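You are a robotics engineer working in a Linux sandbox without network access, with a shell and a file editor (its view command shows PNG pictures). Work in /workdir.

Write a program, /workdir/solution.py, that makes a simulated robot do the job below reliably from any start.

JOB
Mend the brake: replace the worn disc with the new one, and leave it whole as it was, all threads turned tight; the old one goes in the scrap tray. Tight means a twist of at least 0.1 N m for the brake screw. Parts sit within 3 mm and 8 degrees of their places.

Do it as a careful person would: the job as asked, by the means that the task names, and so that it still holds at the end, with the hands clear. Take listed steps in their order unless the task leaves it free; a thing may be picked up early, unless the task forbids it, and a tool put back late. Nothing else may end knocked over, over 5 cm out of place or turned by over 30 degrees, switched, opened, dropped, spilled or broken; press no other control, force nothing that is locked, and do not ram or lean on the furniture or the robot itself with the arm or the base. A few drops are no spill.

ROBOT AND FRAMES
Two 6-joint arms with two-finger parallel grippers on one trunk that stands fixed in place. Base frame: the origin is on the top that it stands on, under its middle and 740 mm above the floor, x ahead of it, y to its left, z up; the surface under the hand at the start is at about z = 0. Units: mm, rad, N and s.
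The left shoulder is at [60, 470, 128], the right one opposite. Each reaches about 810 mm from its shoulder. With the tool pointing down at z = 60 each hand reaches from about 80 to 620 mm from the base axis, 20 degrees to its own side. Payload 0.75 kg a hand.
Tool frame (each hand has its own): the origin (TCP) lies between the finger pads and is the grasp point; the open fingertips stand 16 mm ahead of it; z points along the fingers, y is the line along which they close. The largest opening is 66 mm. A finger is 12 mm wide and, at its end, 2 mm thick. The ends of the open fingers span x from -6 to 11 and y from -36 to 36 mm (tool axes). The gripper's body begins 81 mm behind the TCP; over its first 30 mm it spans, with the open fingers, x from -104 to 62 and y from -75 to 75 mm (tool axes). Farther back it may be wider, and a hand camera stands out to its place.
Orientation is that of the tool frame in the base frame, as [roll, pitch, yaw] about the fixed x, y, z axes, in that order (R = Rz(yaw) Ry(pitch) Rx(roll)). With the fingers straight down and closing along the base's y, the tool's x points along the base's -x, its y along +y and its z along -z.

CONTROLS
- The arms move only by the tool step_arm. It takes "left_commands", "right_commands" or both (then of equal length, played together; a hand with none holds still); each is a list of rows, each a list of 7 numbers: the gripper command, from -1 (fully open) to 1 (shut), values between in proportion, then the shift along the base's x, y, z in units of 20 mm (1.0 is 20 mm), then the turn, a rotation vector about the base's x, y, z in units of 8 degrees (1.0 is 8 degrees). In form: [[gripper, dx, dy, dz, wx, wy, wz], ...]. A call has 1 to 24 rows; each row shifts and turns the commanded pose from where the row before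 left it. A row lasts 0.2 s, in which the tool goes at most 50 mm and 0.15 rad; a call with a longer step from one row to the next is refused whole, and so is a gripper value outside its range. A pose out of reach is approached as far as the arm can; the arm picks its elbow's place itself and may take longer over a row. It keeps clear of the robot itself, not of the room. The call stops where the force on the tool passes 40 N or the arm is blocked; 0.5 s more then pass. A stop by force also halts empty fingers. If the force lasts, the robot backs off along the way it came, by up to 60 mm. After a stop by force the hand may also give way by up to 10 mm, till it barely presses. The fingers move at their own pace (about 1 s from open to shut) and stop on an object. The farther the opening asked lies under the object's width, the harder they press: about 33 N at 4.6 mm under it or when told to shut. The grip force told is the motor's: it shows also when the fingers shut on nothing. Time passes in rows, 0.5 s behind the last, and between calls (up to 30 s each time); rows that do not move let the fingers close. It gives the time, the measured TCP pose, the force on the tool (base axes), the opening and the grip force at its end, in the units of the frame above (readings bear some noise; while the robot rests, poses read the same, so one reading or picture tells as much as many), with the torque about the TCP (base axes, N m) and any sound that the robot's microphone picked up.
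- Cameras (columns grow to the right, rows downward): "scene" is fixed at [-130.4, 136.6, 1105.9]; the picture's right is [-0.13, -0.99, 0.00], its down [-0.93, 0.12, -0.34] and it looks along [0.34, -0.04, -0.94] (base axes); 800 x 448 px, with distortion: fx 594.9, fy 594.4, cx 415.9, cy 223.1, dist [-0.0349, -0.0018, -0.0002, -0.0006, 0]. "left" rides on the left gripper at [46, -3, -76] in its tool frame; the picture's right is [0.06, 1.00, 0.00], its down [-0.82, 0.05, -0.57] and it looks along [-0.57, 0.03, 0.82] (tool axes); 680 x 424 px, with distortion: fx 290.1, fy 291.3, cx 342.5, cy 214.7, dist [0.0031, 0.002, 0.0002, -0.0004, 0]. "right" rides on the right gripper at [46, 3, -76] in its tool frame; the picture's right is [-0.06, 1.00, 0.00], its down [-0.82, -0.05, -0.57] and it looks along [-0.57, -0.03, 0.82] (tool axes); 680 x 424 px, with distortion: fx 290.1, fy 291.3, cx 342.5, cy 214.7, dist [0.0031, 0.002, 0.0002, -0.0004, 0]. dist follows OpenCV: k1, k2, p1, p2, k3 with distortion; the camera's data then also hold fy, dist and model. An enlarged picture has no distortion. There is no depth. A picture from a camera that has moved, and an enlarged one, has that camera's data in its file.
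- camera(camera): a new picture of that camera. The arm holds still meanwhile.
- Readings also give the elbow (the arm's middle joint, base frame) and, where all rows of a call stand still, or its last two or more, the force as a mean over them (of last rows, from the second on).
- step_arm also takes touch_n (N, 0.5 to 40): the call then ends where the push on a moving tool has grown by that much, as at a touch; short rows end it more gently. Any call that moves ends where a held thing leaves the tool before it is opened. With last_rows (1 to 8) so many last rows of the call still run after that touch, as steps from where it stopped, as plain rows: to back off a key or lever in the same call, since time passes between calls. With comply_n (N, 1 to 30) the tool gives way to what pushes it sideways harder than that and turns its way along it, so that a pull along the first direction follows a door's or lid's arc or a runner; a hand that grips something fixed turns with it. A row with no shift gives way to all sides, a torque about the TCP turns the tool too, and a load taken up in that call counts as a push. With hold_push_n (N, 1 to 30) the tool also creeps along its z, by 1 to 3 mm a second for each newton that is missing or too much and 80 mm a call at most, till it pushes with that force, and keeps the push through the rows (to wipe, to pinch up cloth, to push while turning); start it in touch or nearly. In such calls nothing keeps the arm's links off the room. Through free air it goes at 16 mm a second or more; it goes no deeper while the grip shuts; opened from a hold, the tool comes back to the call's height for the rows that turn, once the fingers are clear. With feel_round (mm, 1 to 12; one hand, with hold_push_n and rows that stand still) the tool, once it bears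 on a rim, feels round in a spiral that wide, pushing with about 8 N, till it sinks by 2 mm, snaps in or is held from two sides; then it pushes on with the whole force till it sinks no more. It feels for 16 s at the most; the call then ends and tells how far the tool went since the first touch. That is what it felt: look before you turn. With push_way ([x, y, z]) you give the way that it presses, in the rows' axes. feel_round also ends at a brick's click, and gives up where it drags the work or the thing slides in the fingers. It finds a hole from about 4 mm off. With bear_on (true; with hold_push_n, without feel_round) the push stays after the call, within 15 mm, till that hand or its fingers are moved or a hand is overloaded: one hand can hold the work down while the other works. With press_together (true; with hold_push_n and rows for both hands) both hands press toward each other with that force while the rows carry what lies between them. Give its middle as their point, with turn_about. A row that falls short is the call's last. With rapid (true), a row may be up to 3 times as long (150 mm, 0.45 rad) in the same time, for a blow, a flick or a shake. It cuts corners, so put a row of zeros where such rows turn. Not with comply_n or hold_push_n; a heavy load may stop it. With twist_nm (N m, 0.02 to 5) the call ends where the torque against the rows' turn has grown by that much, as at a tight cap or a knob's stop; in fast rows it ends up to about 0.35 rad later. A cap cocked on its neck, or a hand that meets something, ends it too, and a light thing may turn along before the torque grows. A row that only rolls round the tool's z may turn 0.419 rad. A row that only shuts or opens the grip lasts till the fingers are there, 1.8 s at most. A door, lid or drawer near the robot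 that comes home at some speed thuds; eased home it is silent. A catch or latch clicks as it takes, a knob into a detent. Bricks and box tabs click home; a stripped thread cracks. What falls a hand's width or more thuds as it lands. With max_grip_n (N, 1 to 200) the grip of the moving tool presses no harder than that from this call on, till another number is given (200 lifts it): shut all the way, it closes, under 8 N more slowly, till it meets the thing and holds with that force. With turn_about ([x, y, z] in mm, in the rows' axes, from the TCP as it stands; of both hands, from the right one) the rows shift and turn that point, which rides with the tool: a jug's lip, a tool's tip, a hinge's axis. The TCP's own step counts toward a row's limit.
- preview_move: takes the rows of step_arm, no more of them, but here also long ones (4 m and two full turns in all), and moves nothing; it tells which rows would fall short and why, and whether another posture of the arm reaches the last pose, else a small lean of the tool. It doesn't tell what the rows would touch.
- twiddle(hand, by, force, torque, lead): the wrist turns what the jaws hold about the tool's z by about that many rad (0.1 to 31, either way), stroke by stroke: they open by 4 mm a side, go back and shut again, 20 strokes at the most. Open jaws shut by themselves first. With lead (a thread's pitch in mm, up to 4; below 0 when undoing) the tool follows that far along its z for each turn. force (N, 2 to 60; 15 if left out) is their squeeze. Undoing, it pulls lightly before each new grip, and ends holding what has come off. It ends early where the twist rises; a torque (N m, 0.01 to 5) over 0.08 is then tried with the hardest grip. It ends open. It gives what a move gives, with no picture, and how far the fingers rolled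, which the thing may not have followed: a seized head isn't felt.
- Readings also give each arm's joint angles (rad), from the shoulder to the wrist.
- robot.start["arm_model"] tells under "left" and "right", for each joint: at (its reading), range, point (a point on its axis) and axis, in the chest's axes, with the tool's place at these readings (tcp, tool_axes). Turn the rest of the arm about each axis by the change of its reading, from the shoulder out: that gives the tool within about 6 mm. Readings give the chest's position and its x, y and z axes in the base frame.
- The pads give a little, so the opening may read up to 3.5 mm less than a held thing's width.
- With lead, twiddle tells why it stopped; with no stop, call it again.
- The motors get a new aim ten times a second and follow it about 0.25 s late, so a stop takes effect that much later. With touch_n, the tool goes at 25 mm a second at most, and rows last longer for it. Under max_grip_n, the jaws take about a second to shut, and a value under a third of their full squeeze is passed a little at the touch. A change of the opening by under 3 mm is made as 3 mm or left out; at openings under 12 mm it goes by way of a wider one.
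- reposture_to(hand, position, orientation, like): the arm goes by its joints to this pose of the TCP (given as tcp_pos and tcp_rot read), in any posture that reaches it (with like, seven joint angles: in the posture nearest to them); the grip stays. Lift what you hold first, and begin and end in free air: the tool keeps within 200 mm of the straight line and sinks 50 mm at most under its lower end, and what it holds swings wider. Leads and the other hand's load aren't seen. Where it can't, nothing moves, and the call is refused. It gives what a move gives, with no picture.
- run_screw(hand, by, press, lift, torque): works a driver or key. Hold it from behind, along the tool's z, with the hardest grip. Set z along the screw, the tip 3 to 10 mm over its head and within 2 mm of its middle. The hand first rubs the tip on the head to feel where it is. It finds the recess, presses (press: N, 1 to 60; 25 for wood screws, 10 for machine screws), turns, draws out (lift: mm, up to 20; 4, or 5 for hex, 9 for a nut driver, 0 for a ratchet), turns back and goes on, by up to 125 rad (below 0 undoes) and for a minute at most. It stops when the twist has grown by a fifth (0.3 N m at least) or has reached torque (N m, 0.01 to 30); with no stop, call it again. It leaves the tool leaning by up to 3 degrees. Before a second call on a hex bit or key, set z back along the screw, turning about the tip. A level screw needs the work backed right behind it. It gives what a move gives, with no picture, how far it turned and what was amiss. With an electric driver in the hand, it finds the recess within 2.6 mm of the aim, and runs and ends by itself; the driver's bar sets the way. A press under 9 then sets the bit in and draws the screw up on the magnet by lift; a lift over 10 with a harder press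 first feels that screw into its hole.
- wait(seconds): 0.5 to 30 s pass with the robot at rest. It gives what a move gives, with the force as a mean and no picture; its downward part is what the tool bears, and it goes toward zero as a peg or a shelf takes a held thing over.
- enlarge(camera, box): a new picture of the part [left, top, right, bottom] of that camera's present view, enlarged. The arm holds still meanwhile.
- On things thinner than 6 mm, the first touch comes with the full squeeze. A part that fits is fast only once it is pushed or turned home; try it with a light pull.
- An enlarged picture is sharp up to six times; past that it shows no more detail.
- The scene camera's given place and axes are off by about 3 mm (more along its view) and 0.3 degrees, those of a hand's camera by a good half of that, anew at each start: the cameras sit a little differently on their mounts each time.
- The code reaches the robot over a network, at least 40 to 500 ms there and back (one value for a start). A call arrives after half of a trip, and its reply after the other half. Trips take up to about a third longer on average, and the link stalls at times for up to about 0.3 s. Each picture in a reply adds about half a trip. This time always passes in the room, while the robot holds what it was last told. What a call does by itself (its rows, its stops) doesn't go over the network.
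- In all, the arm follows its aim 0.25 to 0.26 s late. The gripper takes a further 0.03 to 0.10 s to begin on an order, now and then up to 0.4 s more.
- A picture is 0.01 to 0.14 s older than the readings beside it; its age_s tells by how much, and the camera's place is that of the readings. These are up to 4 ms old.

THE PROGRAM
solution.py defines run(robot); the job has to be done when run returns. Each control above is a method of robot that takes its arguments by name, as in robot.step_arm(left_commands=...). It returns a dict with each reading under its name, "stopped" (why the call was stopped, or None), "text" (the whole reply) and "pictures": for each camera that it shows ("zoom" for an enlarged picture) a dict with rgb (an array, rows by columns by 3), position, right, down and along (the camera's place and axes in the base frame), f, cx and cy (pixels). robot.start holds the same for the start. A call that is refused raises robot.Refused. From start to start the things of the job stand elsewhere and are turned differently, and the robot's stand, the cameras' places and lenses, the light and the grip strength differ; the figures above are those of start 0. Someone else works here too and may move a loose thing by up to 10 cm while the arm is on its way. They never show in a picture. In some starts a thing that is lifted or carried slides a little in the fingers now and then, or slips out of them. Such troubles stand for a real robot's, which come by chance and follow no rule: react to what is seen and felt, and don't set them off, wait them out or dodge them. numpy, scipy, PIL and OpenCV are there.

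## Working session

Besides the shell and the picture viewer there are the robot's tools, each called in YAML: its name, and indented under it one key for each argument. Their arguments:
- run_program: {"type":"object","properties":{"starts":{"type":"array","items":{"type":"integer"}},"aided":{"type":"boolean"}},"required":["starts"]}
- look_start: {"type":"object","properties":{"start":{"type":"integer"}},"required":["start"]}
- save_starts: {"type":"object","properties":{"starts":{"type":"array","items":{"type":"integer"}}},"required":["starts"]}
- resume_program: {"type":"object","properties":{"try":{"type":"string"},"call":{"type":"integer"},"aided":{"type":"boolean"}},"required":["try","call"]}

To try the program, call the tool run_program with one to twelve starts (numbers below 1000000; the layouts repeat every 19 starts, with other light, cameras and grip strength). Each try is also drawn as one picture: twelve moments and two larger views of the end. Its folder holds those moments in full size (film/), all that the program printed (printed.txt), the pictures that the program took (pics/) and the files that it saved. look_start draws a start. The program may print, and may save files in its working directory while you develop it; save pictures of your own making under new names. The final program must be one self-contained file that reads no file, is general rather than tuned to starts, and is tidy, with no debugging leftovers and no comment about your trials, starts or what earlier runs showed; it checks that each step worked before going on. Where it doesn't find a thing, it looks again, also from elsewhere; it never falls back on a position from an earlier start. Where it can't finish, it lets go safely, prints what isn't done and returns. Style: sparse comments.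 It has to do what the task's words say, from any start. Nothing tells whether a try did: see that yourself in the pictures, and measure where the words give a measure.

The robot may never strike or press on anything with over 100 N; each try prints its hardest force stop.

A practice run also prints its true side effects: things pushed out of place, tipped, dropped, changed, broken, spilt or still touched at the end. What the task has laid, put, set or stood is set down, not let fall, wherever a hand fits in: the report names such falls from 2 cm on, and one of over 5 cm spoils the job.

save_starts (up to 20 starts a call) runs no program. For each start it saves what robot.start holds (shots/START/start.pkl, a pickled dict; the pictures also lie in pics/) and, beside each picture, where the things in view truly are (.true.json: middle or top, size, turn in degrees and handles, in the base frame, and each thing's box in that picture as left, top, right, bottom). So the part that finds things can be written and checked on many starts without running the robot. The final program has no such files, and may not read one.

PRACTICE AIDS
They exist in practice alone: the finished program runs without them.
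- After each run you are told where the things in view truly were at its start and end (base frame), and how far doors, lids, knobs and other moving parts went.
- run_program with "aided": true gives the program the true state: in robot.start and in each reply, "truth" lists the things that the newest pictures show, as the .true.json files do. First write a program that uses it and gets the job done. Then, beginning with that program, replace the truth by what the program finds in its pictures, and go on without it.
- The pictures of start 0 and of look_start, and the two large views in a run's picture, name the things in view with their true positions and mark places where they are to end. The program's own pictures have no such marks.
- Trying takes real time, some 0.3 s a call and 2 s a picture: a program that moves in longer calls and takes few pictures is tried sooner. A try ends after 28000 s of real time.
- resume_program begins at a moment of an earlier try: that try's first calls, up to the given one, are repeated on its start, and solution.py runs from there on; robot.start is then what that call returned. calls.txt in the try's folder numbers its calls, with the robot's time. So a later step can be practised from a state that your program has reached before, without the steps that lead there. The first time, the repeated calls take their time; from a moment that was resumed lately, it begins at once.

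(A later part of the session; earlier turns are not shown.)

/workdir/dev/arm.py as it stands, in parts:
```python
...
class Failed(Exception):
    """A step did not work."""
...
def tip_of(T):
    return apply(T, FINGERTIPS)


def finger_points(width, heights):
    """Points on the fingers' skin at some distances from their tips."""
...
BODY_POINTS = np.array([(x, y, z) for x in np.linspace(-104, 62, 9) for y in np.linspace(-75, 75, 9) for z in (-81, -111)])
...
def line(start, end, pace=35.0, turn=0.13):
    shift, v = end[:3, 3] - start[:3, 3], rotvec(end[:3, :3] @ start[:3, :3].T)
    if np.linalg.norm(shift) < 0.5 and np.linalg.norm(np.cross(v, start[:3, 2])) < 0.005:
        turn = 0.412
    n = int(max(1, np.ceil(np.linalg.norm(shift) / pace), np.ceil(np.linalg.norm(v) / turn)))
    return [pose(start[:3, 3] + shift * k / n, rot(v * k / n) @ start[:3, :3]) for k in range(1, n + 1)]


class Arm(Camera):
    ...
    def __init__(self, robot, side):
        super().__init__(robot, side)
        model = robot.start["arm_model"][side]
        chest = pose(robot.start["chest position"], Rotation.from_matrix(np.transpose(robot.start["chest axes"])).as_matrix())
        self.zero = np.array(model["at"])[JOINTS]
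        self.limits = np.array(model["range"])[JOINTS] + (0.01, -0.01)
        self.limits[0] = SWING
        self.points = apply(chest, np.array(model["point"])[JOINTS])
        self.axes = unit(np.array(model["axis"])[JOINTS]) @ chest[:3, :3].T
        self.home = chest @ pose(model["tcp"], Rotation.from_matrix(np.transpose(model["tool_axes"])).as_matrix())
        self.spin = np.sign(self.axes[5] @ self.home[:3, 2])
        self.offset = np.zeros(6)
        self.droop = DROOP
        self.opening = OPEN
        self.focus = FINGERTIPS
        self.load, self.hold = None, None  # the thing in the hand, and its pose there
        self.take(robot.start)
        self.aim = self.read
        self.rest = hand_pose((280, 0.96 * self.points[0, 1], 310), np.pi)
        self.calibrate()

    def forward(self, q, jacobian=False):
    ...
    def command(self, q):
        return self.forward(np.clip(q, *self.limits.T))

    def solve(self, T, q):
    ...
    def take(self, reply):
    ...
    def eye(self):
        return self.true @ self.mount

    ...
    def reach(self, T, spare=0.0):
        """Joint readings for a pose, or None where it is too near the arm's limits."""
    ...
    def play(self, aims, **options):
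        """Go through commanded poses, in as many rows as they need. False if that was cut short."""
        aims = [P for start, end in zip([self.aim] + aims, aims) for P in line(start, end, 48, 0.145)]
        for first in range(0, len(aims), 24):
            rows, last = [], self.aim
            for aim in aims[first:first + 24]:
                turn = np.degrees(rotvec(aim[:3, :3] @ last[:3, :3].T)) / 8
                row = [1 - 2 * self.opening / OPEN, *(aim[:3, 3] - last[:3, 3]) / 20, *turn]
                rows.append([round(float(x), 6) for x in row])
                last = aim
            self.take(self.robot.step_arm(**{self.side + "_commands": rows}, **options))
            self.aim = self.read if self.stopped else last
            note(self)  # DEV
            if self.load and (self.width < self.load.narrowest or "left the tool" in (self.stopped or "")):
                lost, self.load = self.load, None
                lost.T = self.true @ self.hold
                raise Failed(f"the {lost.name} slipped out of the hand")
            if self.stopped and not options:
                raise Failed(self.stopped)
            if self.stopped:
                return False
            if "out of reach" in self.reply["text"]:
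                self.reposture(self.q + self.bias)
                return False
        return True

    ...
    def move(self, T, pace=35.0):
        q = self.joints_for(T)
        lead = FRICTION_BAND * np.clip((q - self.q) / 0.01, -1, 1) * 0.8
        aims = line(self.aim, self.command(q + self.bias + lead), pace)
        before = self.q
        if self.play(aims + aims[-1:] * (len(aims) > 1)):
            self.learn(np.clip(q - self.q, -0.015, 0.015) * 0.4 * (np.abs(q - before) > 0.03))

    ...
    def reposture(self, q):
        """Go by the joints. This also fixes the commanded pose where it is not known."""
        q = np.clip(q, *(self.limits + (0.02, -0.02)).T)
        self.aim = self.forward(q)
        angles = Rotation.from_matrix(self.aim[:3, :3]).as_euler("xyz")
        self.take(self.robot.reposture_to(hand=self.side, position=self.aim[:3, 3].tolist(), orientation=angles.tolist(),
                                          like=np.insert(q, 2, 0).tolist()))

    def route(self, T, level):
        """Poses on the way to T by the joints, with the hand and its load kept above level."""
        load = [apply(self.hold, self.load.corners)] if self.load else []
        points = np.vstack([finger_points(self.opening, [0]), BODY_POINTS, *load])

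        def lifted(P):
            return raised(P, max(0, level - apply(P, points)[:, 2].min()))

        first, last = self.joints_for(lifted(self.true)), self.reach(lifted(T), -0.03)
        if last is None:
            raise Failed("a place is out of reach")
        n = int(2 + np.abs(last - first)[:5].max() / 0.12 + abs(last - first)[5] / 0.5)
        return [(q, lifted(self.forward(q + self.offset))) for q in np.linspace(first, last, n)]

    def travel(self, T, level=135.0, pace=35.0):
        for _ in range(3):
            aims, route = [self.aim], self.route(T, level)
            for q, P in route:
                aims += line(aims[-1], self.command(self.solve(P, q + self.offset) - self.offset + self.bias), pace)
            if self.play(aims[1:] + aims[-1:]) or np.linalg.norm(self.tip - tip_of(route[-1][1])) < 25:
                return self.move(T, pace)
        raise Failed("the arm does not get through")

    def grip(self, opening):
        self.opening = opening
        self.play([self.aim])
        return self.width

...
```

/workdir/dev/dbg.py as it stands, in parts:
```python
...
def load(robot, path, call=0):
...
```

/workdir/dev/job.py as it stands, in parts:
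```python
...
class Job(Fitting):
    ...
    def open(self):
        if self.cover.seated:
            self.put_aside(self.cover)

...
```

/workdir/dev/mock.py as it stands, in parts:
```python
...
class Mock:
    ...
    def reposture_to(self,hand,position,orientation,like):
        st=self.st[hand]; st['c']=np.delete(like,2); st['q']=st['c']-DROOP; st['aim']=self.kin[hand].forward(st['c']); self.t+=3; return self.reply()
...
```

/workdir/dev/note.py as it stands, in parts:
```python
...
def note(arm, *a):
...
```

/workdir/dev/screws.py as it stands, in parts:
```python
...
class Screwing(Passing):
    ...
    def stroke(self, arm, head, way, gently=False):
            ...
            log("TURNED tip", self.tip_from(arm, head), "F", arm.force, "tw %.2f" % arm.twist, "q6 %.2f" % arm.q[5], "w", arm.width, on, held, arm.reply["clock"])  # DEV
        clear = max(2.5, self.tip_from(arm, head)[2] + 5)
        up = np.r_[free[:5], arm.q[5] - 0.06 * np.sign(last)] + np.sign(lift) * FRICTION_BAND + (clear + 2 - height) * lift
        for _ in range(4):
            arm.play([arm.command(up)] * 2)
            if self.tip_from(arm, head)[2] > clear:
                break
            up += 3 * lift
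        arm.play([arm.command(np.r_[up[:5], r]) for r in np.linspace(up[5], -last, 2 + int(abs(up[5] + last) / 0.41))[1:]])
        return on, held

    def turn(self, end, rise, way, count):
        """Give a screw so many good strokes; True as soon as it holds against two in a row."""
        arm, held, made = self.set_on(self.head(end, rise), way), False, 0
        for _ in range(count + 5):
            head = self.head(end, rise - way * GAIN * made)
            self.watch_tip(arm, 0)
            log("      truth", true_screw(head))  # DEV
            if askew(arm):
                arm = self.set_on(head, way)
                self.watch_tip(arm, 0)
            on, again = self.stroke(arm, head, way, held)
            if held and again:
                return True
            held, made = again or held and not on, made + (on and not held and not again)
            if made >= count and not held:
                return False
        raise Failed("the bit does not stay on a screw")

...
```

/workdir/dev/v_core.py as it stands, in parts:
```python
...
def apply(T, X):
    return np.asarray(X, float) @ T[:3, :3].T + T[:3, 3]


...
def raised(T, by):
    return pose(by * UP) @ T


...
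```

View /workdir/runs/061_start9/film.png

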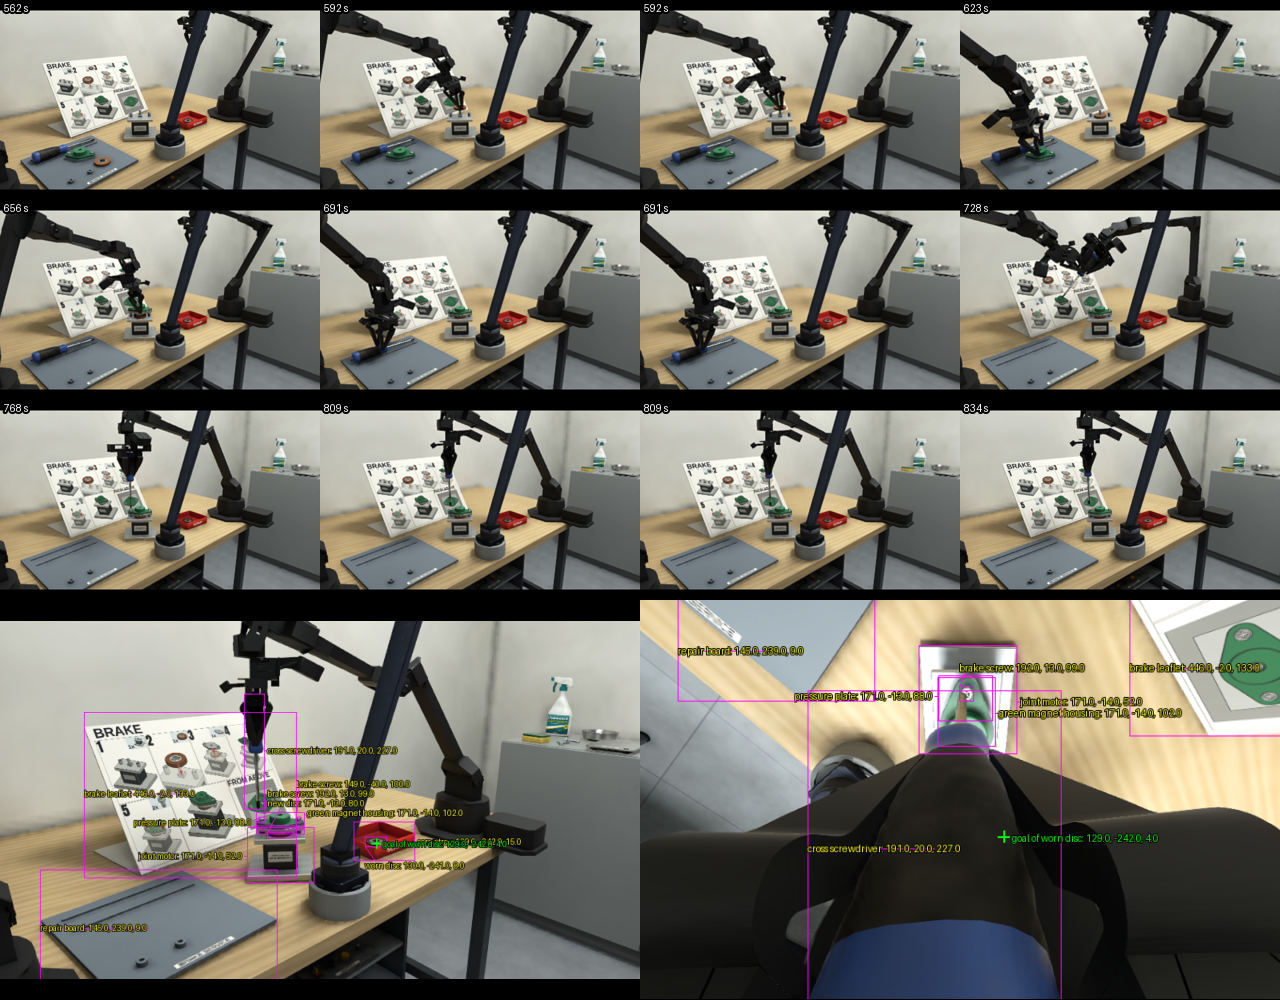

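```bash
cd /workdir; awk '$2>728' runs/061_start9/moves.txt | cut -c1-260 | head -70; tail -130 runs/061_start9/calls.txt | head -70 | cut -c1-200
```

```text
r 729.0 c-q [ 0.02 -7.64 -8.3   3.41 -8.25  1.54] q [ 1094.1    67.2  1634.4   454.3   808.8 -2425. ] bias [  0.2  -14.54  -8.92   2.8   -3.43  -1.78] F [-1.1 -3.7 -0.7] tip [227.94  20.1  239.06] w 41.7
r 729.9 c-q [ -0.11 -26.82  -9.68   3.74  -1.53  -1.01] q [ 1094.4    57.4  1635.4   462.8   806.  -2427.1] bias [  0.15 -17.59  -8.73   5.11  -4.34  -3.12] F [ 1.6  4.2 -1.5] tip [226.61  19.95 244.66] w 41.7
r 730.9 c-q [-0.68 -7.13 -7.84  0.43 -2.98 -4.37] q [ 1095.1    65.2  1634.2   455.8   805.5 -2425.2] bias [  0.07 -15.7   -9.02   2.42  -3.5   -2.49] F [-1.8 -1.9  0.8] tip [227.67  20.61 240.63] w 41.7
r 733.9 c-q [ -0.03  -6.06 -19.47   2.72  -4.02   1.82] q [ 1095.     72.9  1631.1   462.3   806.1 -2430.1] bias [ -0.15 -17.92  -8.67   3.43  -3.34  -3.05] F [-3.3 -5.6 -1.8] tip [227.53  22.24 238.46] w 41.7
r 734.8 c-q [  0.42 -18.49 -12.56   3.19  -6.1   -1.34] q [ 1094.5    72.9  1620.3   451.9   808.7 -2420.9] bias [ -0.12 -18.49 -11.57   1.08  -3.54  -1.59] F [-0.7 -1.5 -2.4] tip [229.57  22.85 242.  ] w 41.7
r 735.8 c-q [  0.4  -18.07  -2.23  -0.3   -1.5   -0.74] q [ 1094.1    72.5  1620.9   466.7   805.9 -2436.6] bias [  0.04 -18.49  -9.57   4.13  -4.31  -4.47] F [1.7 4.  2.4] tip [228.32  24.04 243.47] w 41.7
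r 736.7 c-q [  0.34 -19.15  -0.35   3.62  -4.27   5.14] q [ 1093.9    73.3  1623.2   453.5   806.7 -2428.5] bias [  0.15 -18.36  -7.4   -0.09  -3.47   0.4 ] F [2.  3.9 0.7] tip [229.71  22.68 240.9 ] w 41.7
r 737.6 c-q [  0.4  -18.2   -6.38  10.13  -3.66  -1.25] q [ 1093.7    72.9  1623.2   457.9   812.1 -2427.4] bias [  0.21 -18.6   -6.38   3.77  -3.71  -0.23] F [ 0.4  1.2 -0.9] tip [228.48  22.28 240.85] w 41.7
r 738.9 c-q [  1.45 -18.08  -9.3    5.59  -3.96  -0.58] q [ 1092.7    72.8  1626.1   462.4   812.4 -2428.1] bias [  0.27 -18.48  -6.38   4.95  -5.19  -0.54] F [0.87 1.55 0.6 ] tip [228.16  21.91 240.  ] w 22.5
l 740.2 c-q [  3.16 -10.34 -19.83   8.71   3.69  -3.39] q [1034.1  -11.1 1731.3  545.1  799.5 2362.2] bias [  0.15 -15.03  -8.53  -2.65   6.38   1.37] F [-0.58  2.36 -1.34] tip [235.44  11.67 232.2 ] w 47.6
l 742.0 c-q [ -1.33 -22.28 -12.59  -7.41   6.89  14.07] q [ 967.8 -136.8 1747.9  535.1  931.  2360.8] bias [  0.15 -15.03  -8.53  -2.65   6.38   1.37] F [ 3.3 -6.7  1.4] tip [235.29  53.44 268.3 ] w 47.6
l 747.4 c-q [  1.63 -15.61 -18.36  -4.48   6.96  -3.45] q [  74.2 -388.3 1624.4   -6.6 1949.2  100.2] bias [  1.48 -13.77  -8.53  -2.65   5.63   1.37] F [ 0.5 -1.6 -2.7] tip [279.16 450.95 306.91] w 47.6
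l 748.3 c-q [  2.71 -14.91 -22.24  -5.01   6.97  -6.31] q [  73.8 -388.1 1623.6   -6.7 1949.9   99.8] bias [  1.48 -13.77  -8.53  -2.65   5.63   1.37] F [ 0.2 -0.2 -3. ] tip [279.16 451.05 307.11] w 47.6
r 752.3 c-q [  4.47 -10.72 -16.58   0.67  -2.09  -6.38] q [ 1314.6   481.    770.3   -65.3  1832.8 -2890.5] bias [  0.27 -20.76  -7.77   4.96  -5.79  -0.55] F [ -2.5 -11.   -5.9] tip [187.18   2.55 250.53] w 22.5
r 753.3 c-q [  5.46  -9.94 -12.71  -1.22  -0.56  -9.72] q [ 1315.3   491.    766.9   -73.   1833.4 -2890.7] bias [  0.27 -20.76  -7.76   4.84  -5.74  -0.55] F [-2.  -8.1 -4.7] tip [188.79   3.64 246.61] w 22.5
r 755.5 c-q [  5.7  -11.25 -16.71   2.63  -1.95   0.06] q [ 1321.8   559.9   702.8   -72.2  1900.2 -2899. ] bias [  0.27 -20.75  -7.73   4.7   -5.46  -0.54] F [ -3.  -11.1  -5. ] tip [187.69   6.13 229.89] w 22.5
r 757.3 c-q [ 0.38  5.41 -2.47  1.77  1.7  -1.65] q [ 1321.5   572.5   699.6   -68.9  1894.2 -2897.9] bias [  0.27 -21.12  -9.68   4.72  -4.77  -0.54] F [-1.5 -7.9  4.1] tip [187.37   9.31 224.34] w 22.5
r 758.5 c-q [  3.26 -30.46 -13.44   2.04   3.74  -3.14] q [ 1318.8   552.9   706.5   -69.6  1891.7 -2954.8] bias [  0.27 -21.11  -9.7    4.72  -4.9   -0.54] F [ 3.1 11.4  3.7] tip [188.2    6.69 232.03] w 22.5
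r 759.4 c-q [  2.81 -33.96  -6.54  -1.51  -2.26   3.51] q [ 1319.3   556.4   699.6   -66.   1897.7 -2903.5] bias [  0.27 -21.11  -9.7    4.76  -4.88  -0.54] F [2.9 7.9 1.4] tip [187.25   6.88 232.27] w 22.5
r 760.8 c-q [  0.11 -32.16  -1.82  -1.23  -0.01   4.66] q [ 1319.4   552.4   706.4   -60.   1892.8 -2897.2] bias [  0.27 -21.11  -9.7    4.86  -4.9   -0.55] F [3.2 9.6 3.4] tip [186.19   7.15 232.27] w 22.5
r 761.7 c-q [  0.34 -34.36  -0.5    1.21  -1.56  -1.38] q [ 1319.3   551.6   713.3   -68.5  1890.9 -2896.8] bias [  0.22 -20.13  -8.26   2.93  -3.4   -0.94] F [ 3.4 12.6  4.7] tip [187.82   6.14 230.63] w 22.5
r 762.7 c-q [  0.16 -38.12   3.16   2.93  -5.04  -7.94] q [ 1319.4   552.3   713.7   -61.1  1893.2 -2897.6] bias [  0.25 -21.74  -6.88   4.12  -2.81  -1.07] F [1.4 8.3 1.9] tip [186.16   6.11 230.19] w 22.5
r 763.6 c-q [  0.81 -22.65 -10.92   0.64   5.36  -2.01] q [ 1318.8   550.5   721.2   -69.4  1884.3 -2898.1] bias [  0.23 -24.43  -3.36   1.45  -3.5   -2.51] F [2.  9.6 3.2] tip [188.31   6.32 228.9 ] w 22.5
r 764.5 c-q [  0.35 -46.29  11.97   3.66 -11.62  -1.9 ] q [ 1318.9   553.    715.4   -62.1  1895.1 -2898.6] bias [  0.4  -23.89  -5.62   3.1   -0.79  -2.36] F [1.7 6.3 0.3] tip [186.47   5.44 229.34] w 22.5
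r 765.8 c-q [-0.31  1.83  2.85  0.72 -6.   -1.12] q [ 1319.6   561.    716.9   -61.   1897.5 -2899.7] bias [  0.39 -28.58   0.39   1.45  -3.92  -2.22] F [0.1 0.  9.9] tip [185.91   5.67 224.91] w 22.5
r 768.3 c-q [0. 0. 0. 0. 0. 0.] q [ 1314.    577.5   690.6   -54.4  1893.2 -1781.1] bias [  0.39 -28.59   0.4    1.39  -3.89  -2.23] F [-0.4 -4.5 -3. ] tip [188.83  11.09 224.43] w 22.5
r 769.4 c-q [  6.09 -23.8   15.8   -7.19  -4.06   3.29] q [ 1313.1   531.3   700.    -53.5  1895.1 -1844.4] bias [  0.39 -28.58   0.36   1.41  -4.19  -2.25] F [ 2.9 12.1  4.4] tip [187.36   4.77 244.53] w 22.5
r 770.9 c-q [  5.17 -26.17  49.26 -25.24 -40.46   1.38] q [ 1314.1   533.7   666.5   -35.5  1931.5 -2901.4] bias [  0.39 -28.58   0.36   1.83  -4.28  -2.24] F [-1.2 -1.6 -0.5] tip [182.32   2.16 252.84] w 22.5
r 772.3 c-q [  5.51 -19.44  40.41 -28.05 -35.77   3.49] q [ 1308.9   588.4   610.9   -39.6  1963.1 -2907.1] bias [  0.39 -28.59   0.42   1.89  -3.98  -2.22] F [ -4.6 -10.8  -6.8] tip [187.73   8.05 241.54] w 22.5
r 773.2 c-q [  2.33 -19.89  41.62 -26.98 -34.13   7.85] q [ 1308.5   614.2   567.6   -38.7  1989.6 -2907.1] bias [  1.92 -30.52   6.44  -4.1   -7.5   -0.51] F [ -3.2 -11.4  -6.3] tip [188.27   9.77 240.96] w 22.5
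r 774.2 c-q [  4.39 -32.55  62.85 -28.07 -47.27   9.95] q [ 1306.2   648.1   517.1   -43.9  2025.8 -2907.1] bias [  2.05 -31.7   12.48 -11.18 -10.94   1.68] F [ -3.1 -12.   -6.5] tip [190.76  10.25 238.06] w 22.5
r 775.1 c-q [  4.82 -44.77  54.22 -27.   -36.4    5.41] q [ 1304.1   564.1   652.5   -48.1  1933.4 -2908.7] bias [  2.75 -37.27  15.99 -17.23 -14.88   3.81] F [ 2.6 11.8  3.9] tip [191.38   6.01 241.78] w 22.5
r 776.0 c-q [  3.46 -15.18  31.78 -26.6  -28.99   4.61] q [ 1304.    580.3   638.3   -47.6  1941.5 -2909. ] bias [  3.37 -34.53  17.67 -20.13 -20.79   4.29] F [ -3.4 -11.5  -6.5] tip [191.81   7.63 237.8 ] w 22.5
r 777.0 c-q [  3.76 -23.33  46.64 -28.87 -38.81  13.25] q [ 1303.7   599.7   609.4   -47.4  1957.1 -2910. ] bias [  3.4  -31.36  17.68 -22.36 -23.18   4.39] F [ -2.5 -10.1  -5.7] tip [192.5    9.55 236.39] w 22.5
r 778.3 c-q [  2.97 -14.27  33.78 -25.76 -26.02   2.26] q [ 1302.9   635.1   588.5   -33.   1967.9 -2910. ] bias [  1.95 -31.23   9.08 -11.21 -15.15   2.3 ] F [0.1 0.8 1.7] tip [191.05  13.76 224.64] w 22.5
r 779.4 c-q [  2.37 -61.16  70.12 -25.93 -53.56  -0.68] q [ 1303.2   626.2   548.3   -32.9  1995.3 -2969.3] bias [  1.95 -31.23   9.07 -11.21 -15.33   2.3 ] F [-0.3  1.3 -4.4] tip [190.26  11.42 240.42] w 22.5
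r 780.3 c-q [  2.62 -58.76  72.75 -25.95 -53.5   10.49] q [ 1303.    623.8   545.7   -32.9  1995.2 -2910.5] bias [  1.95 -31.23   9.07 -11.22 -15.37   2.3 ] F [ 1.3  5.2 -0.7] tip [190.38  11.4  242.36] w 22.5
r 781.7 c-q [  2.31 -32.75  66.57 -25.04 -51.28   1.92] q [ 1302.6   661.    488.2   -36.2  2031.2 -2921.5] bias [  1.95 -31.22   9.1  -11.31 -15.23   2.3 ] F [ -3.5 -10.1  -6.1] tip [191.27  10.76 239.67] w 22.5
r 782.6 c-q [  3.88 -38.72  43.47 -29.6  -29.18  15.55] q [ 1300.8   574.3   630.7   -36.9  1932.6 -2922.2] bias [  2.06 -37.22  12.6  -16.19 -19.19   5.11] F [ 2.7 12.   4. ] tip [191.07   6.89 242.7 ] w 22.5
r 783.5 c-q [  3.2  -12.17  41.34 -27.81 -30.4   13.74] q [ 1300.2   587.6   620.2   -41.   1940.2 -2917.5] bias [  2.6  -31.47  17.65 -21.95 -22.77   8.33] F [-0.3 -1.8  0.2] tip [192.48   7.62 239.09] w 22.5
r 784.5 c-q [  2.18 -12.57  31.79 -23.59 -27.87   7.31] q [ 1300.8   597.6   618.5   -40.3  1943.  -2916.7] bias [  2.78 -28.32  17.66 -22.9  -24.94   8.04] F [-1.9 -6.1 -3. ] tip [192.25   8.38 234.59] w 22.5
r 785.4 c-q [  3.72 -17.56  36.38 -28.74 -31.17   8.48] q [ 1299.7   606.5   609.6   -41.2  1948.4 -2917.4] bias [  2.6  -26.94  17.67 -23.12 -25.75   7.82] F [ -3.9 -11.6  -6.4] tip [193.2    8.98 232.73] w 22.5
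r 786.7 c-q [  5.94 -22.29  49.85 -24.81 -43.36   7.38] q [ 1297.    645.1   581.3   -41.   1964.7 -2916.8] bias [  2.94 -28.76  17.71 -24.72 -27.     8.02] F [-2.8 -8.4 -3.8] tip [195.47  12.17 221.48] w 22.5
r 792.2 c-q [-18.52  -3.77  73.79  20.68 -55.46  16.7 ] q [1319.5  661.9  555.6  -86.2 1977.4 -306.7] bias [  2.94 -28.74  17.74 -25.4  -26.86   8.02] F [-3.3 -2.5 13.5] tip [194.09  14.53 220.36] w 22.7
r 793.4 c-q [-17.4  -59.86  69.54  29.91 -55.81   1.97] q [1320.   635.3  557.7  -95.8 1976.9 -368.7] bias [  2.94 -28.74  17.71 -25.54 -27.07   8.01] F [ 2.9 10.6  2. ] tip [195.04  11.39 233.17] w 22.7
r 795.6 c-q [  4.08 -25.07  37.94 -25.05 -30.6   -6.47] q [ 1298.5   600.5   589.3   -40.9  1951.7 -2893.5] bias [  2.94 -28.77  17.65 -24.73 -27.41   8.02] F [-3.7 -7.5 -6.3] tip [193.95   9.75 241.54] w 22.7
r 797.0 c-q [ 15.15 -24.43  49.55 -26.04 -38.85  18.79] q [ 1316.8   622.1   579.1   -73.4  1963.2 -2892.7] bias [  2.94 -28.76  17.69 -25.31 -27.18   8.02] F [ -3.  -11.   -6.1] tip [191.82  11.65 233.56] w 22.7
r 797.9 c-q [  4.93 -33.18  41.77 -21.52 -32.79  11.09] q [ 1317.9   622.2   570.1   -58.9  1968.8 -2884.5] bias [  6.04 -33.09  17.68 -23.7  -27.21  11.4 ] F [-1.8 -3.5 -4.5] tip [188.37  12.38 236.06] w 22.7
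r 799.1 c-q [  6.55 -24.05  48.26 -30.16 -38.91   0.95] q [ 1317.1   632.1   554.9   -60.6  1980.5 -2888.7] bias [  5.71 -33.11  17.7  -24.53 -27.16   8.25] F [-1.4 -7.4 -3.8] tip [189.17  12.39 235.4 ] w 22.7
r 800.0 c-q [  5.82 -22.65  43.96 -26.28 -34.61   7.42] q [ 1317.2   638.6   541.6   -59.4  1988.  -2888.5] bias [  5.96 -35.08  17.7  -25.11 -27.15   7.6 ] F [ -2.7 -11.8  -6.1] tip [189.01  12.97 235.89] w 22.7
r 800.9 c-q [  5.64 -26.13  51.25 -28.48 -40.79   1.25] q [ 1317.5   648.    523.2   -61.7  2001.6 -2889.9] bias [  5.92 -35.36  17.71 -25.14 -27.11   7.55] F [ -3.9 -12.1  -7.7] tip [189.34  12.91 236.34] w 22.7
r 801.9 c-q [  6.34 -45.22  51.03 -23.91 -34.42   8.79] q [ 1317.    595.8   601.9   -62.7  1941.2 -2891.3] bias [  5.84 -37.26  17.65 -24.84 -27.4    7.39] F [ 3.5 12.6  4.6] tip [189.44  11.59 240.24] w 22.7
r 803.2 c-q [  4.04 -11.87  34.32 -21.71 -30.66   6.6 ] q [ 1317.4   637.2   589.2   -65.3  1944.6 -2890. ] bias [  4.46 -31.76  17.68 -24.9  -27.13   7.92] F [ -2.7 -11.7  -4.3] tip [191.08  16.38 223.18] w 22.5
r 804.3 c-q [  5.39 -50.93  56.26 -24.81 -46.27   3.43] q [ 1316.1   622.2   563.3   -62.7  1960.1 -2953.5] bias [  4.46 -31.77  17.66 -24.86 -27.35   7.91] F [-0.5  0.  -4.1] tip [190.71  14.48 238.08] w 22.5
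r 805.3 c-q [  5.28 -49.46  55.02 -24.   -44.7   17.48] q [ 1316.2   620.7   564.5   -63.5  1958.5 -2917.5] bias [  4.46 -31.77  17.66 -24.87 -27.36   7.91] F [-0.2 -0.8 -3.7] tip [190.83  14.49 238.47] w 22.5
r 806.6 c-q [  3.73 -31.91  54.53 -24.2  -34.28   4.81] q [ 1316.9   620.8   564.    -64.2  1965.4 -2914.4] bias [  4.46 -31.76  17.67 -24.85 -27.29   7.91] F [1.5 4.4 0.3] tip [189.8   13.47 238.42] w 22.5
r 807.6 c-q [  5.15 -25.57  55.05 -26.18 -45.02   7.37] q [ 1316.    633.1   553.2   -62.6  1983.2 -2914.8] bias [  4.24 -31.78  17.7  -24.64 -27.13   6.99] F [ -3.9 -11.4  -6.4] tip [189.59  12.16 235.28] w 22.5
r 808.5 c-q [  4.65 -18.47  36.74 -24.98 -30.93   7.5 ] q [ 1315.9   637.8   544.7   -62.7  1987.  -2915.2] bias [  4.51 -35.17  17.7  -25.09 -27.13   7.1 ] F [ -3.8 -11.   -6.9] tip [189.83  12.71 235.33] w 22.5
r 809.4 c-q [  4.75 -13.67  31.45 -25.05 -27.3    7.43] q [ 1315.7   638.    544.3   -62.8  1987.1 -2915.4] bias [  4.55 -33.32  17.7  -25.06 -27.13   7.22] F [ -3.6 -10.1  -5.1] tip [189.94  12.72 235.34] w 22.5
r 810.4 c-q [  4.74 -18.53  42.72 -25.94 -33.15   8.42] q [ 1315.6   647.3   532.7   -61.9  1993.2 -2916.5] bias [  4.61 -29.    17.71 -25.05 -27.1    7.28] F [-1.2 -3.4 -1.7] tip [190.07  13.65 233.91] w 22.5
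r 811.3 c-q [  4.03 -15.24  33.39 -23.26 -27.82   7.79] q [ 1316.2   647.9   532.9   -63.7  1993.9 -2916.7] bias [  4.65 -30.26  17.71 -25.14 -27.09   7.62] F [ -3.3 -10.9  -6.2] tip [190.1   13.52 233.58] w 22.5
r 812.6 c-q [  4.74 -14.86  43.77 -24.09 -34.94   6.8 ] q [ 1315.9   681.9   510.7   -64.   2001.8 -2915.7] bias [  4.46 -30.01  17.74 -24.72 -26.93   7.8 ] F [-2.2 -8.6 -0.5] tip [191.36  17.44 222.69] w 22.5
r 813.8 c-q [  6.19 -59.66  66.66 -27.15 -51.4   -0.79] q [ 1314.5   672.3   484.    -61.3  2018.2 -2974.9] bias [  4.46 -30.01  17.72 -24.68 -27.1    7.8 ] F [ 0.8  4.2 -1.9] tip [191.09  15.76 234.98] w 22.5
r 814.9 c-q [  6.1  -53.84  66.9  -23.88 -48.73  12.88] q [ 1314.5   666.5   483.7   -64.6  2015.5 -2912.9] bias [  4.46 -30.01  17.72 -24.72 -27.16   7.79] F [ 0.3  3.  -1.6] tip [191.68  15.58 237.99] w 22.5
r 816.3 c-q [  4.14 -56.33  71.89 -24.78 -48.93   3.72] q [ 1314.9   611.4   585.7   -56.2  1952.7 -2908.8] bias [  4.46 -30.    17.67 -24.58 -27.29   7.79] F [ 3.1 12.8  5. ] tip [189.2   12.37 236.63] w 22.5
r 817.3 c-q [  5.   -25.73  50.82 -25.79 -41.63   3.83] q [ 1314.2   618.    573.4   -64.1  1967.  -2915.2] bias [  4.37 -36.    17.68 -25.12 -27.22   6.57] F [ -3.7 -11.2  -6.3] tip [190.82  10.9  236.75] w 22.5
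r 818.2 c-q [  4.83 -29.22  57.96 -20.37 -45.25  16.7 ] q [ 1314.    632.2   545.1   -59.1  1985.  -2914.5] bias [  4.55 -37.28  17.69 -23.44 -27.19   8.2 ] F [ -3.8 -11.3  -6.7] tip [190.15  11.86 237.66] w 22.5
r 819.1 c-q [  5.15 -15.79  32.04 -28.83 -27.95   8.73] q [ 1313.4   633.8   544.2   -54.1  1985.8 -2904.1] bias [  4.64 -37.28  17.7  -23.79 -27.18  10.45] F [-2.1 -6.1 -2.8] tip [189.45  12.17 237.12] w 22.5
r 820.2 c-q [  5.88 -24.02  48.45 -30.09 -36.27  -2.77] q [ 1312.4   647.    526.6   -57.5  1994.9 -2909. ] bias [  4.79 -33.04  17.71 -25.02 -27.14   6.59] F [-1.2 -3.5 -1.2] tip [191.    13.14 235.49] w 22.5
r 821.1 c-q [  5.82 -25.56  52.9  -22.85 -40.09   4.05] q [ 1311.7   654.2   508.4   -59.7  2007.8 -2918.3] bias [  5.12 -35.03  17.71 -25.06 -27.12   4.91] F [ -3.8 -11.9  -5.8] tip [191.74  12.83 236.95] w 22.5
403 673.1 s step_arm
404 673.4 s enlarge
405 679.6 s step_arm
406 682.4 s step_arm
407 683.7 s step_arm
408 683.9 s camera
409 685.5 s step_arm
410 685.7 s camera
411 687.3 s step_arm
412 688.2 s step_arm
413 689.1 s step_arm
414 690.1 s step_arm
415 691.2 s step_arm
416 692.2 s step_arm
417 693.1 s step_arm
418 694.2 s step_arm
419 696.0 s step_arm
420 696.2 s camera
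421 701.8 s step_arm
422 705.0 s step_arm
423 705.9 s step_arm
424 706.1 s camera
425 711.8 s step_arm
426 714.5 s step_arm
427 715.5 s step_arm
428 715.7 s camera
429 717.6 s step_arm
430 718.6 s step_arm
431 718.9 s camera
432 720.7 s step_arm
433 721.6 s step_arm
434 722.6 s step_arm
435 722.8 s camera
436 726.2 s step_arm
437 727.1 s step_arm
438 728.0 s step_arm
439 729.0 s step_arm
440 729.9 s step_arm
441 730.9 s step_arm
442 731.1 s camera
443 733.9 s step_arm
444 734.8 s step_arm
445 735.8 s step_arm
446 736.7 s step_arm
447 737.6 s step_arm
448 738.9 s step_arm
449 740.2 s step_arm
450 742.0 s step_arm
451 747.4 s step_arm
452 748.3 s step_arm
453 748.5 s camera
454 752.3 s step_arm
455 753.3 s step_arm
456 753.5 s enlarge
457 753.9 s camera
458 755.5 s step_arm
459 755.7 s enlarge
460 757.3 s step_arm
461 758.5 s step_arm
462 759.4 s step_arm
463 759.6 s enlarge
464 760.8 s step_arm
465 761.7 s step_arm
466 762.7 s step_arm
467 763.6 s step_arm
468 764.5 s step_arm
469 765.8 s step_arm
470 768.3 s step_arm
471 769.4 s step_arm
472 770.9 s step_arm
```

```bash
cd /workdir; ls runs | tail -22; grep -E "hover|touch|TURNED|truth|RISE" runs/051_start9/log.txt | cut -c1-170 | head -90
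```

```text
045_start18
045_start9
046_start18
047_start18
048_start18
049_start15
049_start18
049_start9
050_start18
051_start15
051_start18
051_start9
052_start9
053_start9
054_start9
055_start9
056_start9
057_start9
058_start9
059_start9
060_start9
061_start9
hover tip [-0.56 -0.83  4.84] lean 0.6 113.2 [  1.9  -24.35  -3.55  -0.68  -4.56   0.1 ]
   touch [-0.64 -2.58 -2.39] [ 0.9 -1.5  6.3]
TURNED tip [ 9.76  0.87 -2.6 ] F [-0.6 -5.4 10.7] tw 0.10 q6 -2.89 w 22.7 False 119.0
      truth ([192.0, 13.0, 96.0], -129.0, 0)
hover tip [ 0.33 -0.48  3.86] lean 0.7 123.7 [  1.9  -24.35  -3.55  -0.68  -4.56   0.1 ]
   touch [ 1.1  -0.35 -1.62] [-0.1  2.2  7.9]
TURNED tip [ 2.74  2.95 -3.68] F [-1.2 -4.3  8.5] tw 0.04 q6 -2.89 w 22.5 False 130.0
      truth ([192.0, 13.0, 97.0], 141.0, 0)
hover tip [0.   0.88 6.16] lean 1.0 134.7 [  1.9  -24.35  -3.55  -0.68  -4.56   0.1 ]
   touch [ 0.26  0.41 -2.72] [-2.7 -9.5 -0.9]
TURNED tip [ 3.91  5.98 -1.95] F [-0.1 -0.5 17.3] tw -0.01 q6 -2.89 w 22.7 False 141.2
      truth ([192.0, 13.0, 98.0], 112.0, 0)
hover tip [-0.12  0.8   5.42] lean 1.9 150.4 [  1.89 -26.38  -5.52  -0.61  -4.05  -0.55]
   touch [ 0.57 -0.03 -3.9 ] [-1.3 -4.8 -0.8]
TURNED tip [-0.96 -1.27 -2.9 ] F [-0.9 -4.8 15.4] tw 0.03 q6 -2.90 w 22.7 False 156.4
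      truth ([192.0, 13.0, 98.0], 82.0, 0)
hover tip [0.61 0.19 7.78] lean 1.9 163.4 [  1.9  -28.51  -4.62   0.05  -5.74   0.19]
   touch [ 0.97  0.7  -2.06] [-0.1 -0.5  2.1]
TURNED tip [ 0.23 -0.58 -4.53] F [ 0.4  1.4 16.3] tw 0.02 q6 -2.89 w 22.7 False 169.3
      truth ([192.0, 13.0, 99.0], 50.0, 0)
RISE [ 0.04 -0.06  3.35] 0.82 33 ([192.0, 13.0, 99.0], 50.0, 0) 179.7
hover tip [-0.06 -0.81  7.57] lean 2.3 191.4 [  1.76 -25.24  -7.19   2.29  -4.5    1.42]
   touch [-0.04  0.39  2.11] [-2.8 -6.8  2.1]
TURNED tip [2.26 7.55 2.17] F [ 1.1  5.8 21.7] tw 0.03 q6 -2.89 w 23.0 False 197.3
      truth ([192.0, 13.0, 100.0], -109.0, 0)
hover tip [-0.41  1.    7.89] lean 1.4 207.4 [  1.78 -26.27  -3.48   1.35  -5.49  -0.57]
   touch [-0.74  0.55  1.8 ] [-2.3 -9.6  3.1]
TURNED tip [-0.08  6.5   1.39] F [ 0.8  1.7 20.9] tw 0.06 q6 -2.90 w 22.8 False 213.5
      truth ([192.0, 12.0, 100.0], 128.0, 0)
hover tip [-0.2  -0.72  7.92] lean 4.1 227.0 [  1.85 -22.6   -8.53   0.43  -4.96  -0.28]
   touch [ 0.19  0.03 -0.72] [-0.1 -0.3  6. ]
TURNED tip [ 0.44  0.55 -1.13] F [ 0.8 -1.  15.3] tw 0.05 q6 -2.88 w 22.8 False 232.8
      truth ([149.0, -40.0, 96.0], -124.0, 0)
hover tip [ 0.73 -0.11  7.03] lean 4.1 237.7 [  1.85 -22.6   -8.53   0.43  -4.96  -0.28]
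   touch [ 0.7  -0.19 -3.12] [-1.8 -6.3 -0.7]
TURNED tip [ 2.88  3.61 -3.3 ] F [ 2.4  3.8 15.9] tw 0.07 q6 -2.89 w 23.0 False 244.2
      truth ([149.0, -40.0, 96.0], 36.0, 0)
hover tip [-0.38 -0.74  8.44] lean 3.8 248.9 [  1.85 -22.6   -8.53   0.43  -4.96  -0.28]
   touch [ 0.45 -0.66 -2.63] [-2.  -5.6  1.9]
TURNED tip [-0.38 -0.75 -2.03] F [ 1.4  0.4 18.1] tw 0.10 q6 -2.89 w 23.0 False 255.3
      truth ([149.0, -40.0, 97.0], 7.0, 0)
hover tip [-0.75 -0.46  8.23] lean 3.9 262.8 [  1.52 -22.87  -7.47   2.34  -4.5    0.01]
   touch [-0.05 -0.26 -2.95] [0.2 0.5 5. ]
TURNED tip [-0.36 -1.37 -3.44] F [ 1.5 -2.4 12.1] tw 0.04 q6 -2.89 w 23.0 False 268.6
      truth ([149.0, -40.0, 98.0], -33.0, 0)
hover tip [-0.06  1.03  7.05] lean 4.1 278.6 [  1.69 -19.53  -6.51   1.94  -1.8    0.37]
   touch [ 0.02  1.55 -3.38] [-1.3 -4.3  1.2]
TURNED tip [ 0.75  1.71 -4.06] F [ 1.8 -1.8 15.4] tw 0.12 q6 -2.89 w 23.0 False 284.4
      truth ([149.0, -40.0, 99.0], -117.0, 0)
RISE [-0.02 -0.03  2.66] 0.89 33 ([149.0, -40.0, 99.0], -117.0, 0) 293.9
hover tip [0.13 0.35 7.25] lean 5.1 303.5 [  1.44 -19.27  -5.48   2.57  -1.69   1.42]
   touch [ 0.04  1.03 -1.42] [ 0.7 -0.1  4. ]
TURNED tip [ 0.64  0.73 -2.06] F [ 2.2  1.8 18.7] tw 0.07 q6 -2.89 w 23.0 False 309.3
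      truth ([149.0, -40.0, 100.0], 145.0, 0)
hover tip [-0.32 -0.44  7.41] lean 5.0 319.4 [  1.47 -17.93 -10.94   3.22  -1.2   -3.45]
   touch [-0.22 -0.09 -1.2 ] [ 0.7 -1.7  6.3]
TURNED tip [-2.05  2.5  -1.08] F [ 1.3 -2.7 15.2] tw 0.09 q6 -2.89 w 23.0 False 325.3
      truth ([149.0, -40.0, 100.0], 50.0, 0)
RISE [0.02 0.23 3.15] 0.73 27 ([149.0, -40.0, 100.0], 50.0, 0) 334.9
hover tip [-0.02  0.56  9.04] lean 5.3 344.5 [  1.63 -17.05  -6.04   2.63  -1.78   2.55]
   touch [-0.2  -0.92  1.16] [-0.5 -6.9  8.7]
TURNED tip [-2.83  0.9   1.29] F [ 2.1 -1.5 16.2] tw 0.06 q6 -2.89 w 23.0 False 350.3
      truth ([149.0, -40.0, 100.0], -36.0, 0)
hover tip [-0.31 -0.24  8.07] lean 5.5 358.5 [  1.52 -19.43  -6.06   2.64  -4.23  -1.2 ]
   touch [-0.2  -0.32 -0.96] [-0.2 -4.   4.9]
TURNED tip [ 5.61  3.54 -1.19] F [ 2.7  0.  15.3] tw 0.13 q6 -2.89 w 23.0 False 364.4
      truth ([149.0, -40.0, 100.0], 61.0, 0)
hover tip [ 0.12 -0.    7.72] lean 4.9 370.5 [  1.26 -19.49  -3.74   3.06  -5.4   -0.5 ]
   touch [ 0.19 -1.5  -1.33] [ 0.1 -6.3  4.5]
TURNED tip [ 0.66  1.22 -3.62] F [ 4.8  3.8 18.1] tw 0.03 q6 -2.89 w 23.0 False 376.4
      truth ([149.0, -40.0, 100.0], -163.0, 0)
hover tip [-0.74 -0.36  7.12] lean 5.0 384.7 [  0.99 -19.12  -9.41   2.49  -4.33   1.77]
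   touch [-0.32  1.46 -2.89] [-0.3 -4.1  1.7]
TURNED tip [ 0.53  0.94 -4.  ] F [ 2.3 -3.2 15.4] tw 0.11 q6 -2.89 w 23.0 False 390.5
      truth ([149.0, -40.0, 100.0], 147.0, 0)
```

```bash
cd /workdir/dev; cat > /tmp/ed.py <<'E'
def sub(f,a,b):
    f='/workdir/dev/'+f; s=open(f).read(); assert s.count(a)==1,(f,a,s.count(a)); open(f,'w').write(s.replace(a,b))
E
python - <<'E'
import sys; sys.path.insert(0,'/tmp')
from ed import sub
sub('arm.py','''        self.aim = self.read
        self.rest''','''        self.aim, self.astray = self.read, True  # the commanded pose, and whether it is in doubt
        self.rest''')
sub('arm.py','''            self.aim = self.read if self.stopped else last
''','''            self.aim, self.astray = (self.read, True) if self.stopped else (last, self.astray)
''')
sub('arm.py','''        self.aim = self.forward(q)
        angles''','''        aim = self.forward(q)
        angles''')
sub('arm.py','''Rotation.from_matrix(self.aim[:3, :3]).as_euler("xyz")
        self.take(self.robot.reposture_to(hand=self.side, position=self.aim[:3, 3].tolist(), orientation=angles.tolist(),
                                          like=np.insert(q, 2, 0).tolist()))
''','''Rotation.from_matrix(aim[:3, :3]).as_euler("xyz")
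        self.take(self.robot.reposture_to(hand=self.side, position=aim[:3, 3].tolist(), orientation=angles.tolist(),
                                          like=np.insert(q, 2, 0).tolist()))
        self.aim, self.astray = (self.read, True) if self.stopped else (aim, False)
        note(self)  # DEV
''')
sub('arm.py','''< 25:
                return self.move(T, pace)''','''< 25:
                if self.astray:
                    self.reposture(self.q + self.bias)
                return self.move(T, pace)''')
sub('screws.py','''        arm.play([arm.command(np.r_[up[:5], r]) for r in np.linspace(up[5], -last, 2 + int(abs(up[5] + last) / 0.41))[1:]])
''','''        if arm.astray:
            arm.reposture(np.r_[up[:5], arm.q[5]])
        arm.play([arm.command(np.r_[up[:5], r]) for r in np.linspace(up[5], -last, 2 + int(abs(up[5] + last) / 0.41))[1:]])
''')
sub('screws.py','range(count + 5)','range(count + 8)')
E
cd ..; ./mk.sh "" bench.py screws.py parts.py job.py; python dev/mock.py 0 10 > /dev/null 2>&1; grep -A28 TROUBLE /tmp/log.txt | head -30; grep -n "plan" /tmp/log.txt
```

```text
TROUBLE putting the cover back a place is out of reach 500.8
Traceback (most recent call last):
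  File "/workdir/solution.py", line 1744, in work
    step()
    ~~~~^^
  File "/workdir/solution.py", line 1703, in close
    misfit = np.inf if self.cover.seated else self.mount(self.cover)
                                              ~~~~~~~~~~^^^^^^^^^^^^
  File "/workdir/solution.py", line 1635, in mount
    arm, G = self.take(part, self.seats(part))
             ~~~~~~~~~^^^^^^^^^^^^^^^^^^^^^^^^
  File "/workdir/solution.py", line 1505, in take
    self.go(arm, arm.first([raised(backed(before @ H, 60 - up), up) for up in (0, 30, 60)], 0.02))
    ~~~~~~~^^^^^^^^^^^^^^^^^^^^^^^^^^^^^^^^^^^^^^^^^^^^^^^^^^^^^^^^^^^^^^^^^^^^^^^^^^^^^^^^^^^^^^^
  File "/workdir/solution.py", line 1042, in go
    arm.travel(T, level)
    ~~~~~~~~~~^^^^^^^^^^
  File "/workdir/solution.py", line 705, in travel
    aims, route = [self.aim], self.route(T, level)
                              ~~~~~~~~~~^^^^^^^^^^
  File "/workdir/solution.py", line 699, in route
    raise Failed("a place is out of reach")
solution.Failed: a place is out of reach
plan cover 1.25 left lean 20 cam [0.1  0.94 0.33] [130.  51.  88.]
plan cover 1.25 left lean 20 cam [0.1  0.94 0.33] [130.  51.  88.]
TROUBLE putting the cover back a place is out of reach 500.8
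Traceback (most recent call last):
  File "/workdir/solution.py", line 1744, in work
    step()
    ~~~~^^
130:plan new disc inf
139:plan cover 0.73 left lean 24 cam [-0.34 -0.85  0.41] [130.  51.  88.]
140:plan cover 1.23 left lean 20 cam [-0.55 -0.76  0.34] [232.  12.   8.]
141:plan cover 1.23 left lean 20 cam [-0.55 -0.76  0.34] [232.  12.   8.]
155:plan worn disc 0.33 left lean 16 cam [-0.91 -0.3   0.28] [ 88. 235.   8.]
169:plan new disc 2.65 right lean 36 cam [-0.48  0.65  0.59] [130.  51.  80.]
170:plan new disc 2.65 right lean 36 cam [-0.48  0.65  0.59] [130.  51.  80.]
208:plan cover 1.25 left lean 20 cam [0.1  0.94 0.33] [130.  51.  88.]
209:plan cover 1.25 left lean 20 cam [0.1  0.94 0.33] [130.  51.  88.]
233:plan cover 1.25 left lean 20 cam [0.1  0.94 0.33] [130.  51.  88.]
234:plan cover 1.25 left lean 20 cam [0.1  0.94 0.33] [130.  51.  88.]
258:plan cover 1.25 left lean 20 cam [0.1  0.94 0.33] [130.  51.  88.]
259:plan cover 1.25 left lean 20 cam [0.1  0.94 0.33] [130.  51.  88.]
283:plan cover 1.25 left lean 20 cam [0.1  0.94 0.33] [130.  51.  88.]
284:plan cover 1.25 left lean 20 cam [0.1  0.94 0.33] [130.  51.  88.]
```

```bash
cd /workdir/dev; python - <<'E'
import sys; sys.path.insert(0,'/tmp')
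from ed import sub
s=open('arm.py').read()
a=s.index('    def route(self'); b=s.index('    def grip(self')
s=s[:a]+'''    def lifted(self, q, level):
        """Joint readings with the hand and its load raised above level: straight up, or else by the shoulder."""
        points = np.vstack([finger_points(self.opening, [0]), BODY_POINTS, *[apply(self.hold, load.corners) for load in [self.load] if load]])
        for _ in range(2):
            T, J = self.forward(q + self.offset, True)
            short = max(0, level - apply(T, points)[:, 2].min())
            if self.reach(raised(T, short), -0.01) is None:
                q = q + short * np.eye(6)[1] / J[2, 1]
            else:
                q = self.solve(raised(T, short), q + self.offset) - self.offset
        return q

    def travel(self, T, level=135.0, pace=35.0):
        """Go to T by the joints, keeping above level."""
        if self.reach(T, -0.03) is None:
            raise Failed("a place is out of reach")
        last = self.lifted(self.reach(T, -0.03), level)
        for _ in range(3):
            aims, first = [self.aim], self.lifted(self.q, level)
            for q in np.linspace(first, last, int(2 + np.abs(last - first)[:5].max() / 0.12 + abs(last - first)[5] / 0.5)):
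                aims += line(aims[-1], self.command(self.lifted(q, level) + self.bias), pace)
            if self.play(aims[1:] + aims[-1:]) or np.linalg.norm(self.tip - tip_of(self.forward(last + self.offset))) < 25:
                if self.astray:
                    self.reposture(self.q + self.bias)
                return self.move(T, pace)
        raise Failed("the arm does not get through")

'''+s[b:]
open('arm.py','w').write(s)
sub('arm.py','''        points = np.vstack([finger_points(self.opening, [0]), BODY_POINTS, *[apply(self.hold, load.corners) for load in [self.load] if load]])
''','''        load = [apply(self.hold, self.load.corners)] if self.load else []
        points = np.vstack([finger_points(self.opening, [0]), BODY_POINTS, *load])
''')
E
cd ..; ./mk.sh "" bench.py screws.py parts.py job.py; (python dev/mock.py 0 0 1 2 3 4 5 6 7 8 9 > /tmp/m1.txt 2>&1 &  python dev/mock.py 0 10 11 12 13 14 15 16 17 18 > /tmp/m2.txt 2>&1; wait); cat /tmp/m1.txt /tmp/m2.txt | grep -v '!!' | cut -c1-220 | head -120
```

```text
tightening the screws: the bit does not stay on a screw
The brake is mended.
== layout 0 sim 1285 s, 738 calls, cpu 10 s {1: np.float64(0.0), -1: np.float64(0.0)} []
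The brake is mended.
== layout 1 sim 951 s, 579 calls, cpu 8 s {1: np.float64(0.0), -1: np.float64(0.0)} []
The brake is mended.
== layout 2 sim 892 s, 542 calls, cpu 6 s {1: np.float64(0.0), -1: np.float64(0.0)} []
The brake is mended.
== layout 3 sim 968 s, 578 calls, cpu 13 s {1: np.float64(0.0), -1: np.float64(0.0)} []
The brake is mended.
== layout 4 sim 961 s, 580 calls, cpu 10 s {1: np.float64(0.0), -1: np.float64(0.0)} []
The brake is mended.
== layout 5 sim 982 s, 589 calls, cpu 7 s {1: np.float64(0.0), -1: np.float64(0.0)} []
The brake is mended.
== layout 6 sim 923 s, 544 calls, cpu 7 s {1: np.float64(0.0), -1: np.float64(0.0)} []
The brake is mended.
== layout 7 sim 929 s, 551 calls, cpu 8 s {1: np.float64(0.0), -1: np.float64(0.0)} []
The brake is mended.
== layout 8 sim 987 s, 588 calls, cpu 9 s {1: np.float64(0.0), -1: np.float64(0.0)} []
tightening the screws: the bit does not stay on a screw
tightening the screws: the bit does not stay on a screw
tightening the screws: the bit does not stay on a screw
tightening the screws: the bit does not stay on a screw
Not done: tightening the screws; putting the driver back
== layout 9 sim 1503 s, 846 calls, cpu 10 s {1: np.float64(0.0), -1: np.float64(0.0)} []
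The brake is mended.
== layout 10 sim 953 s, 570 calls, cpu 10 s {1: np.float64(0.0), -1: np.float64(0.0)} []
The brake is mended.
== layout 11 sim 955 s, 566 calls, cpu 7 s {1: np.float64(0.0), -1: np.float64(0.0)} []
The brake is mended.
== layout 12 sim 951 s, 557 calls, cpu 7 s {1: np.float64(0.0), -1: np.float64(0.0)} []
The brake is mended.
== layout 13 sim 886 s, 536 calls, cpu 7 s {1: np.float64(0.0), -1: np.float64(0.0)} []
The brake is mended.
== layout 14 sim 973 s, 588 calls, cpu 9 s {1: np.float64(0.0), -1: np.float64(0.0)} []
The brake is mended.
== layout 15 sim 893 s, 533 calls, cpu 7 s {1: np.float64(0.0), -1: np.float64(0.0)} []
The brake is mended.
== layout 16 sim 957 s, 583 calls, cpu 8 s {1: np.float64(0.0), -1: np.float64(0.0)} []
The brake is mended.
== layout 17 sim 948 s, 565 calls, cpu 10 s {1: np.float64(0.0), -1: np.float64(0.0)} []
The brake is mended.
== layout 18 sim 990 s, 597 calls, cpu 13 s {1: np.float64(0.0), -1: np.float64(0.0)} []
```

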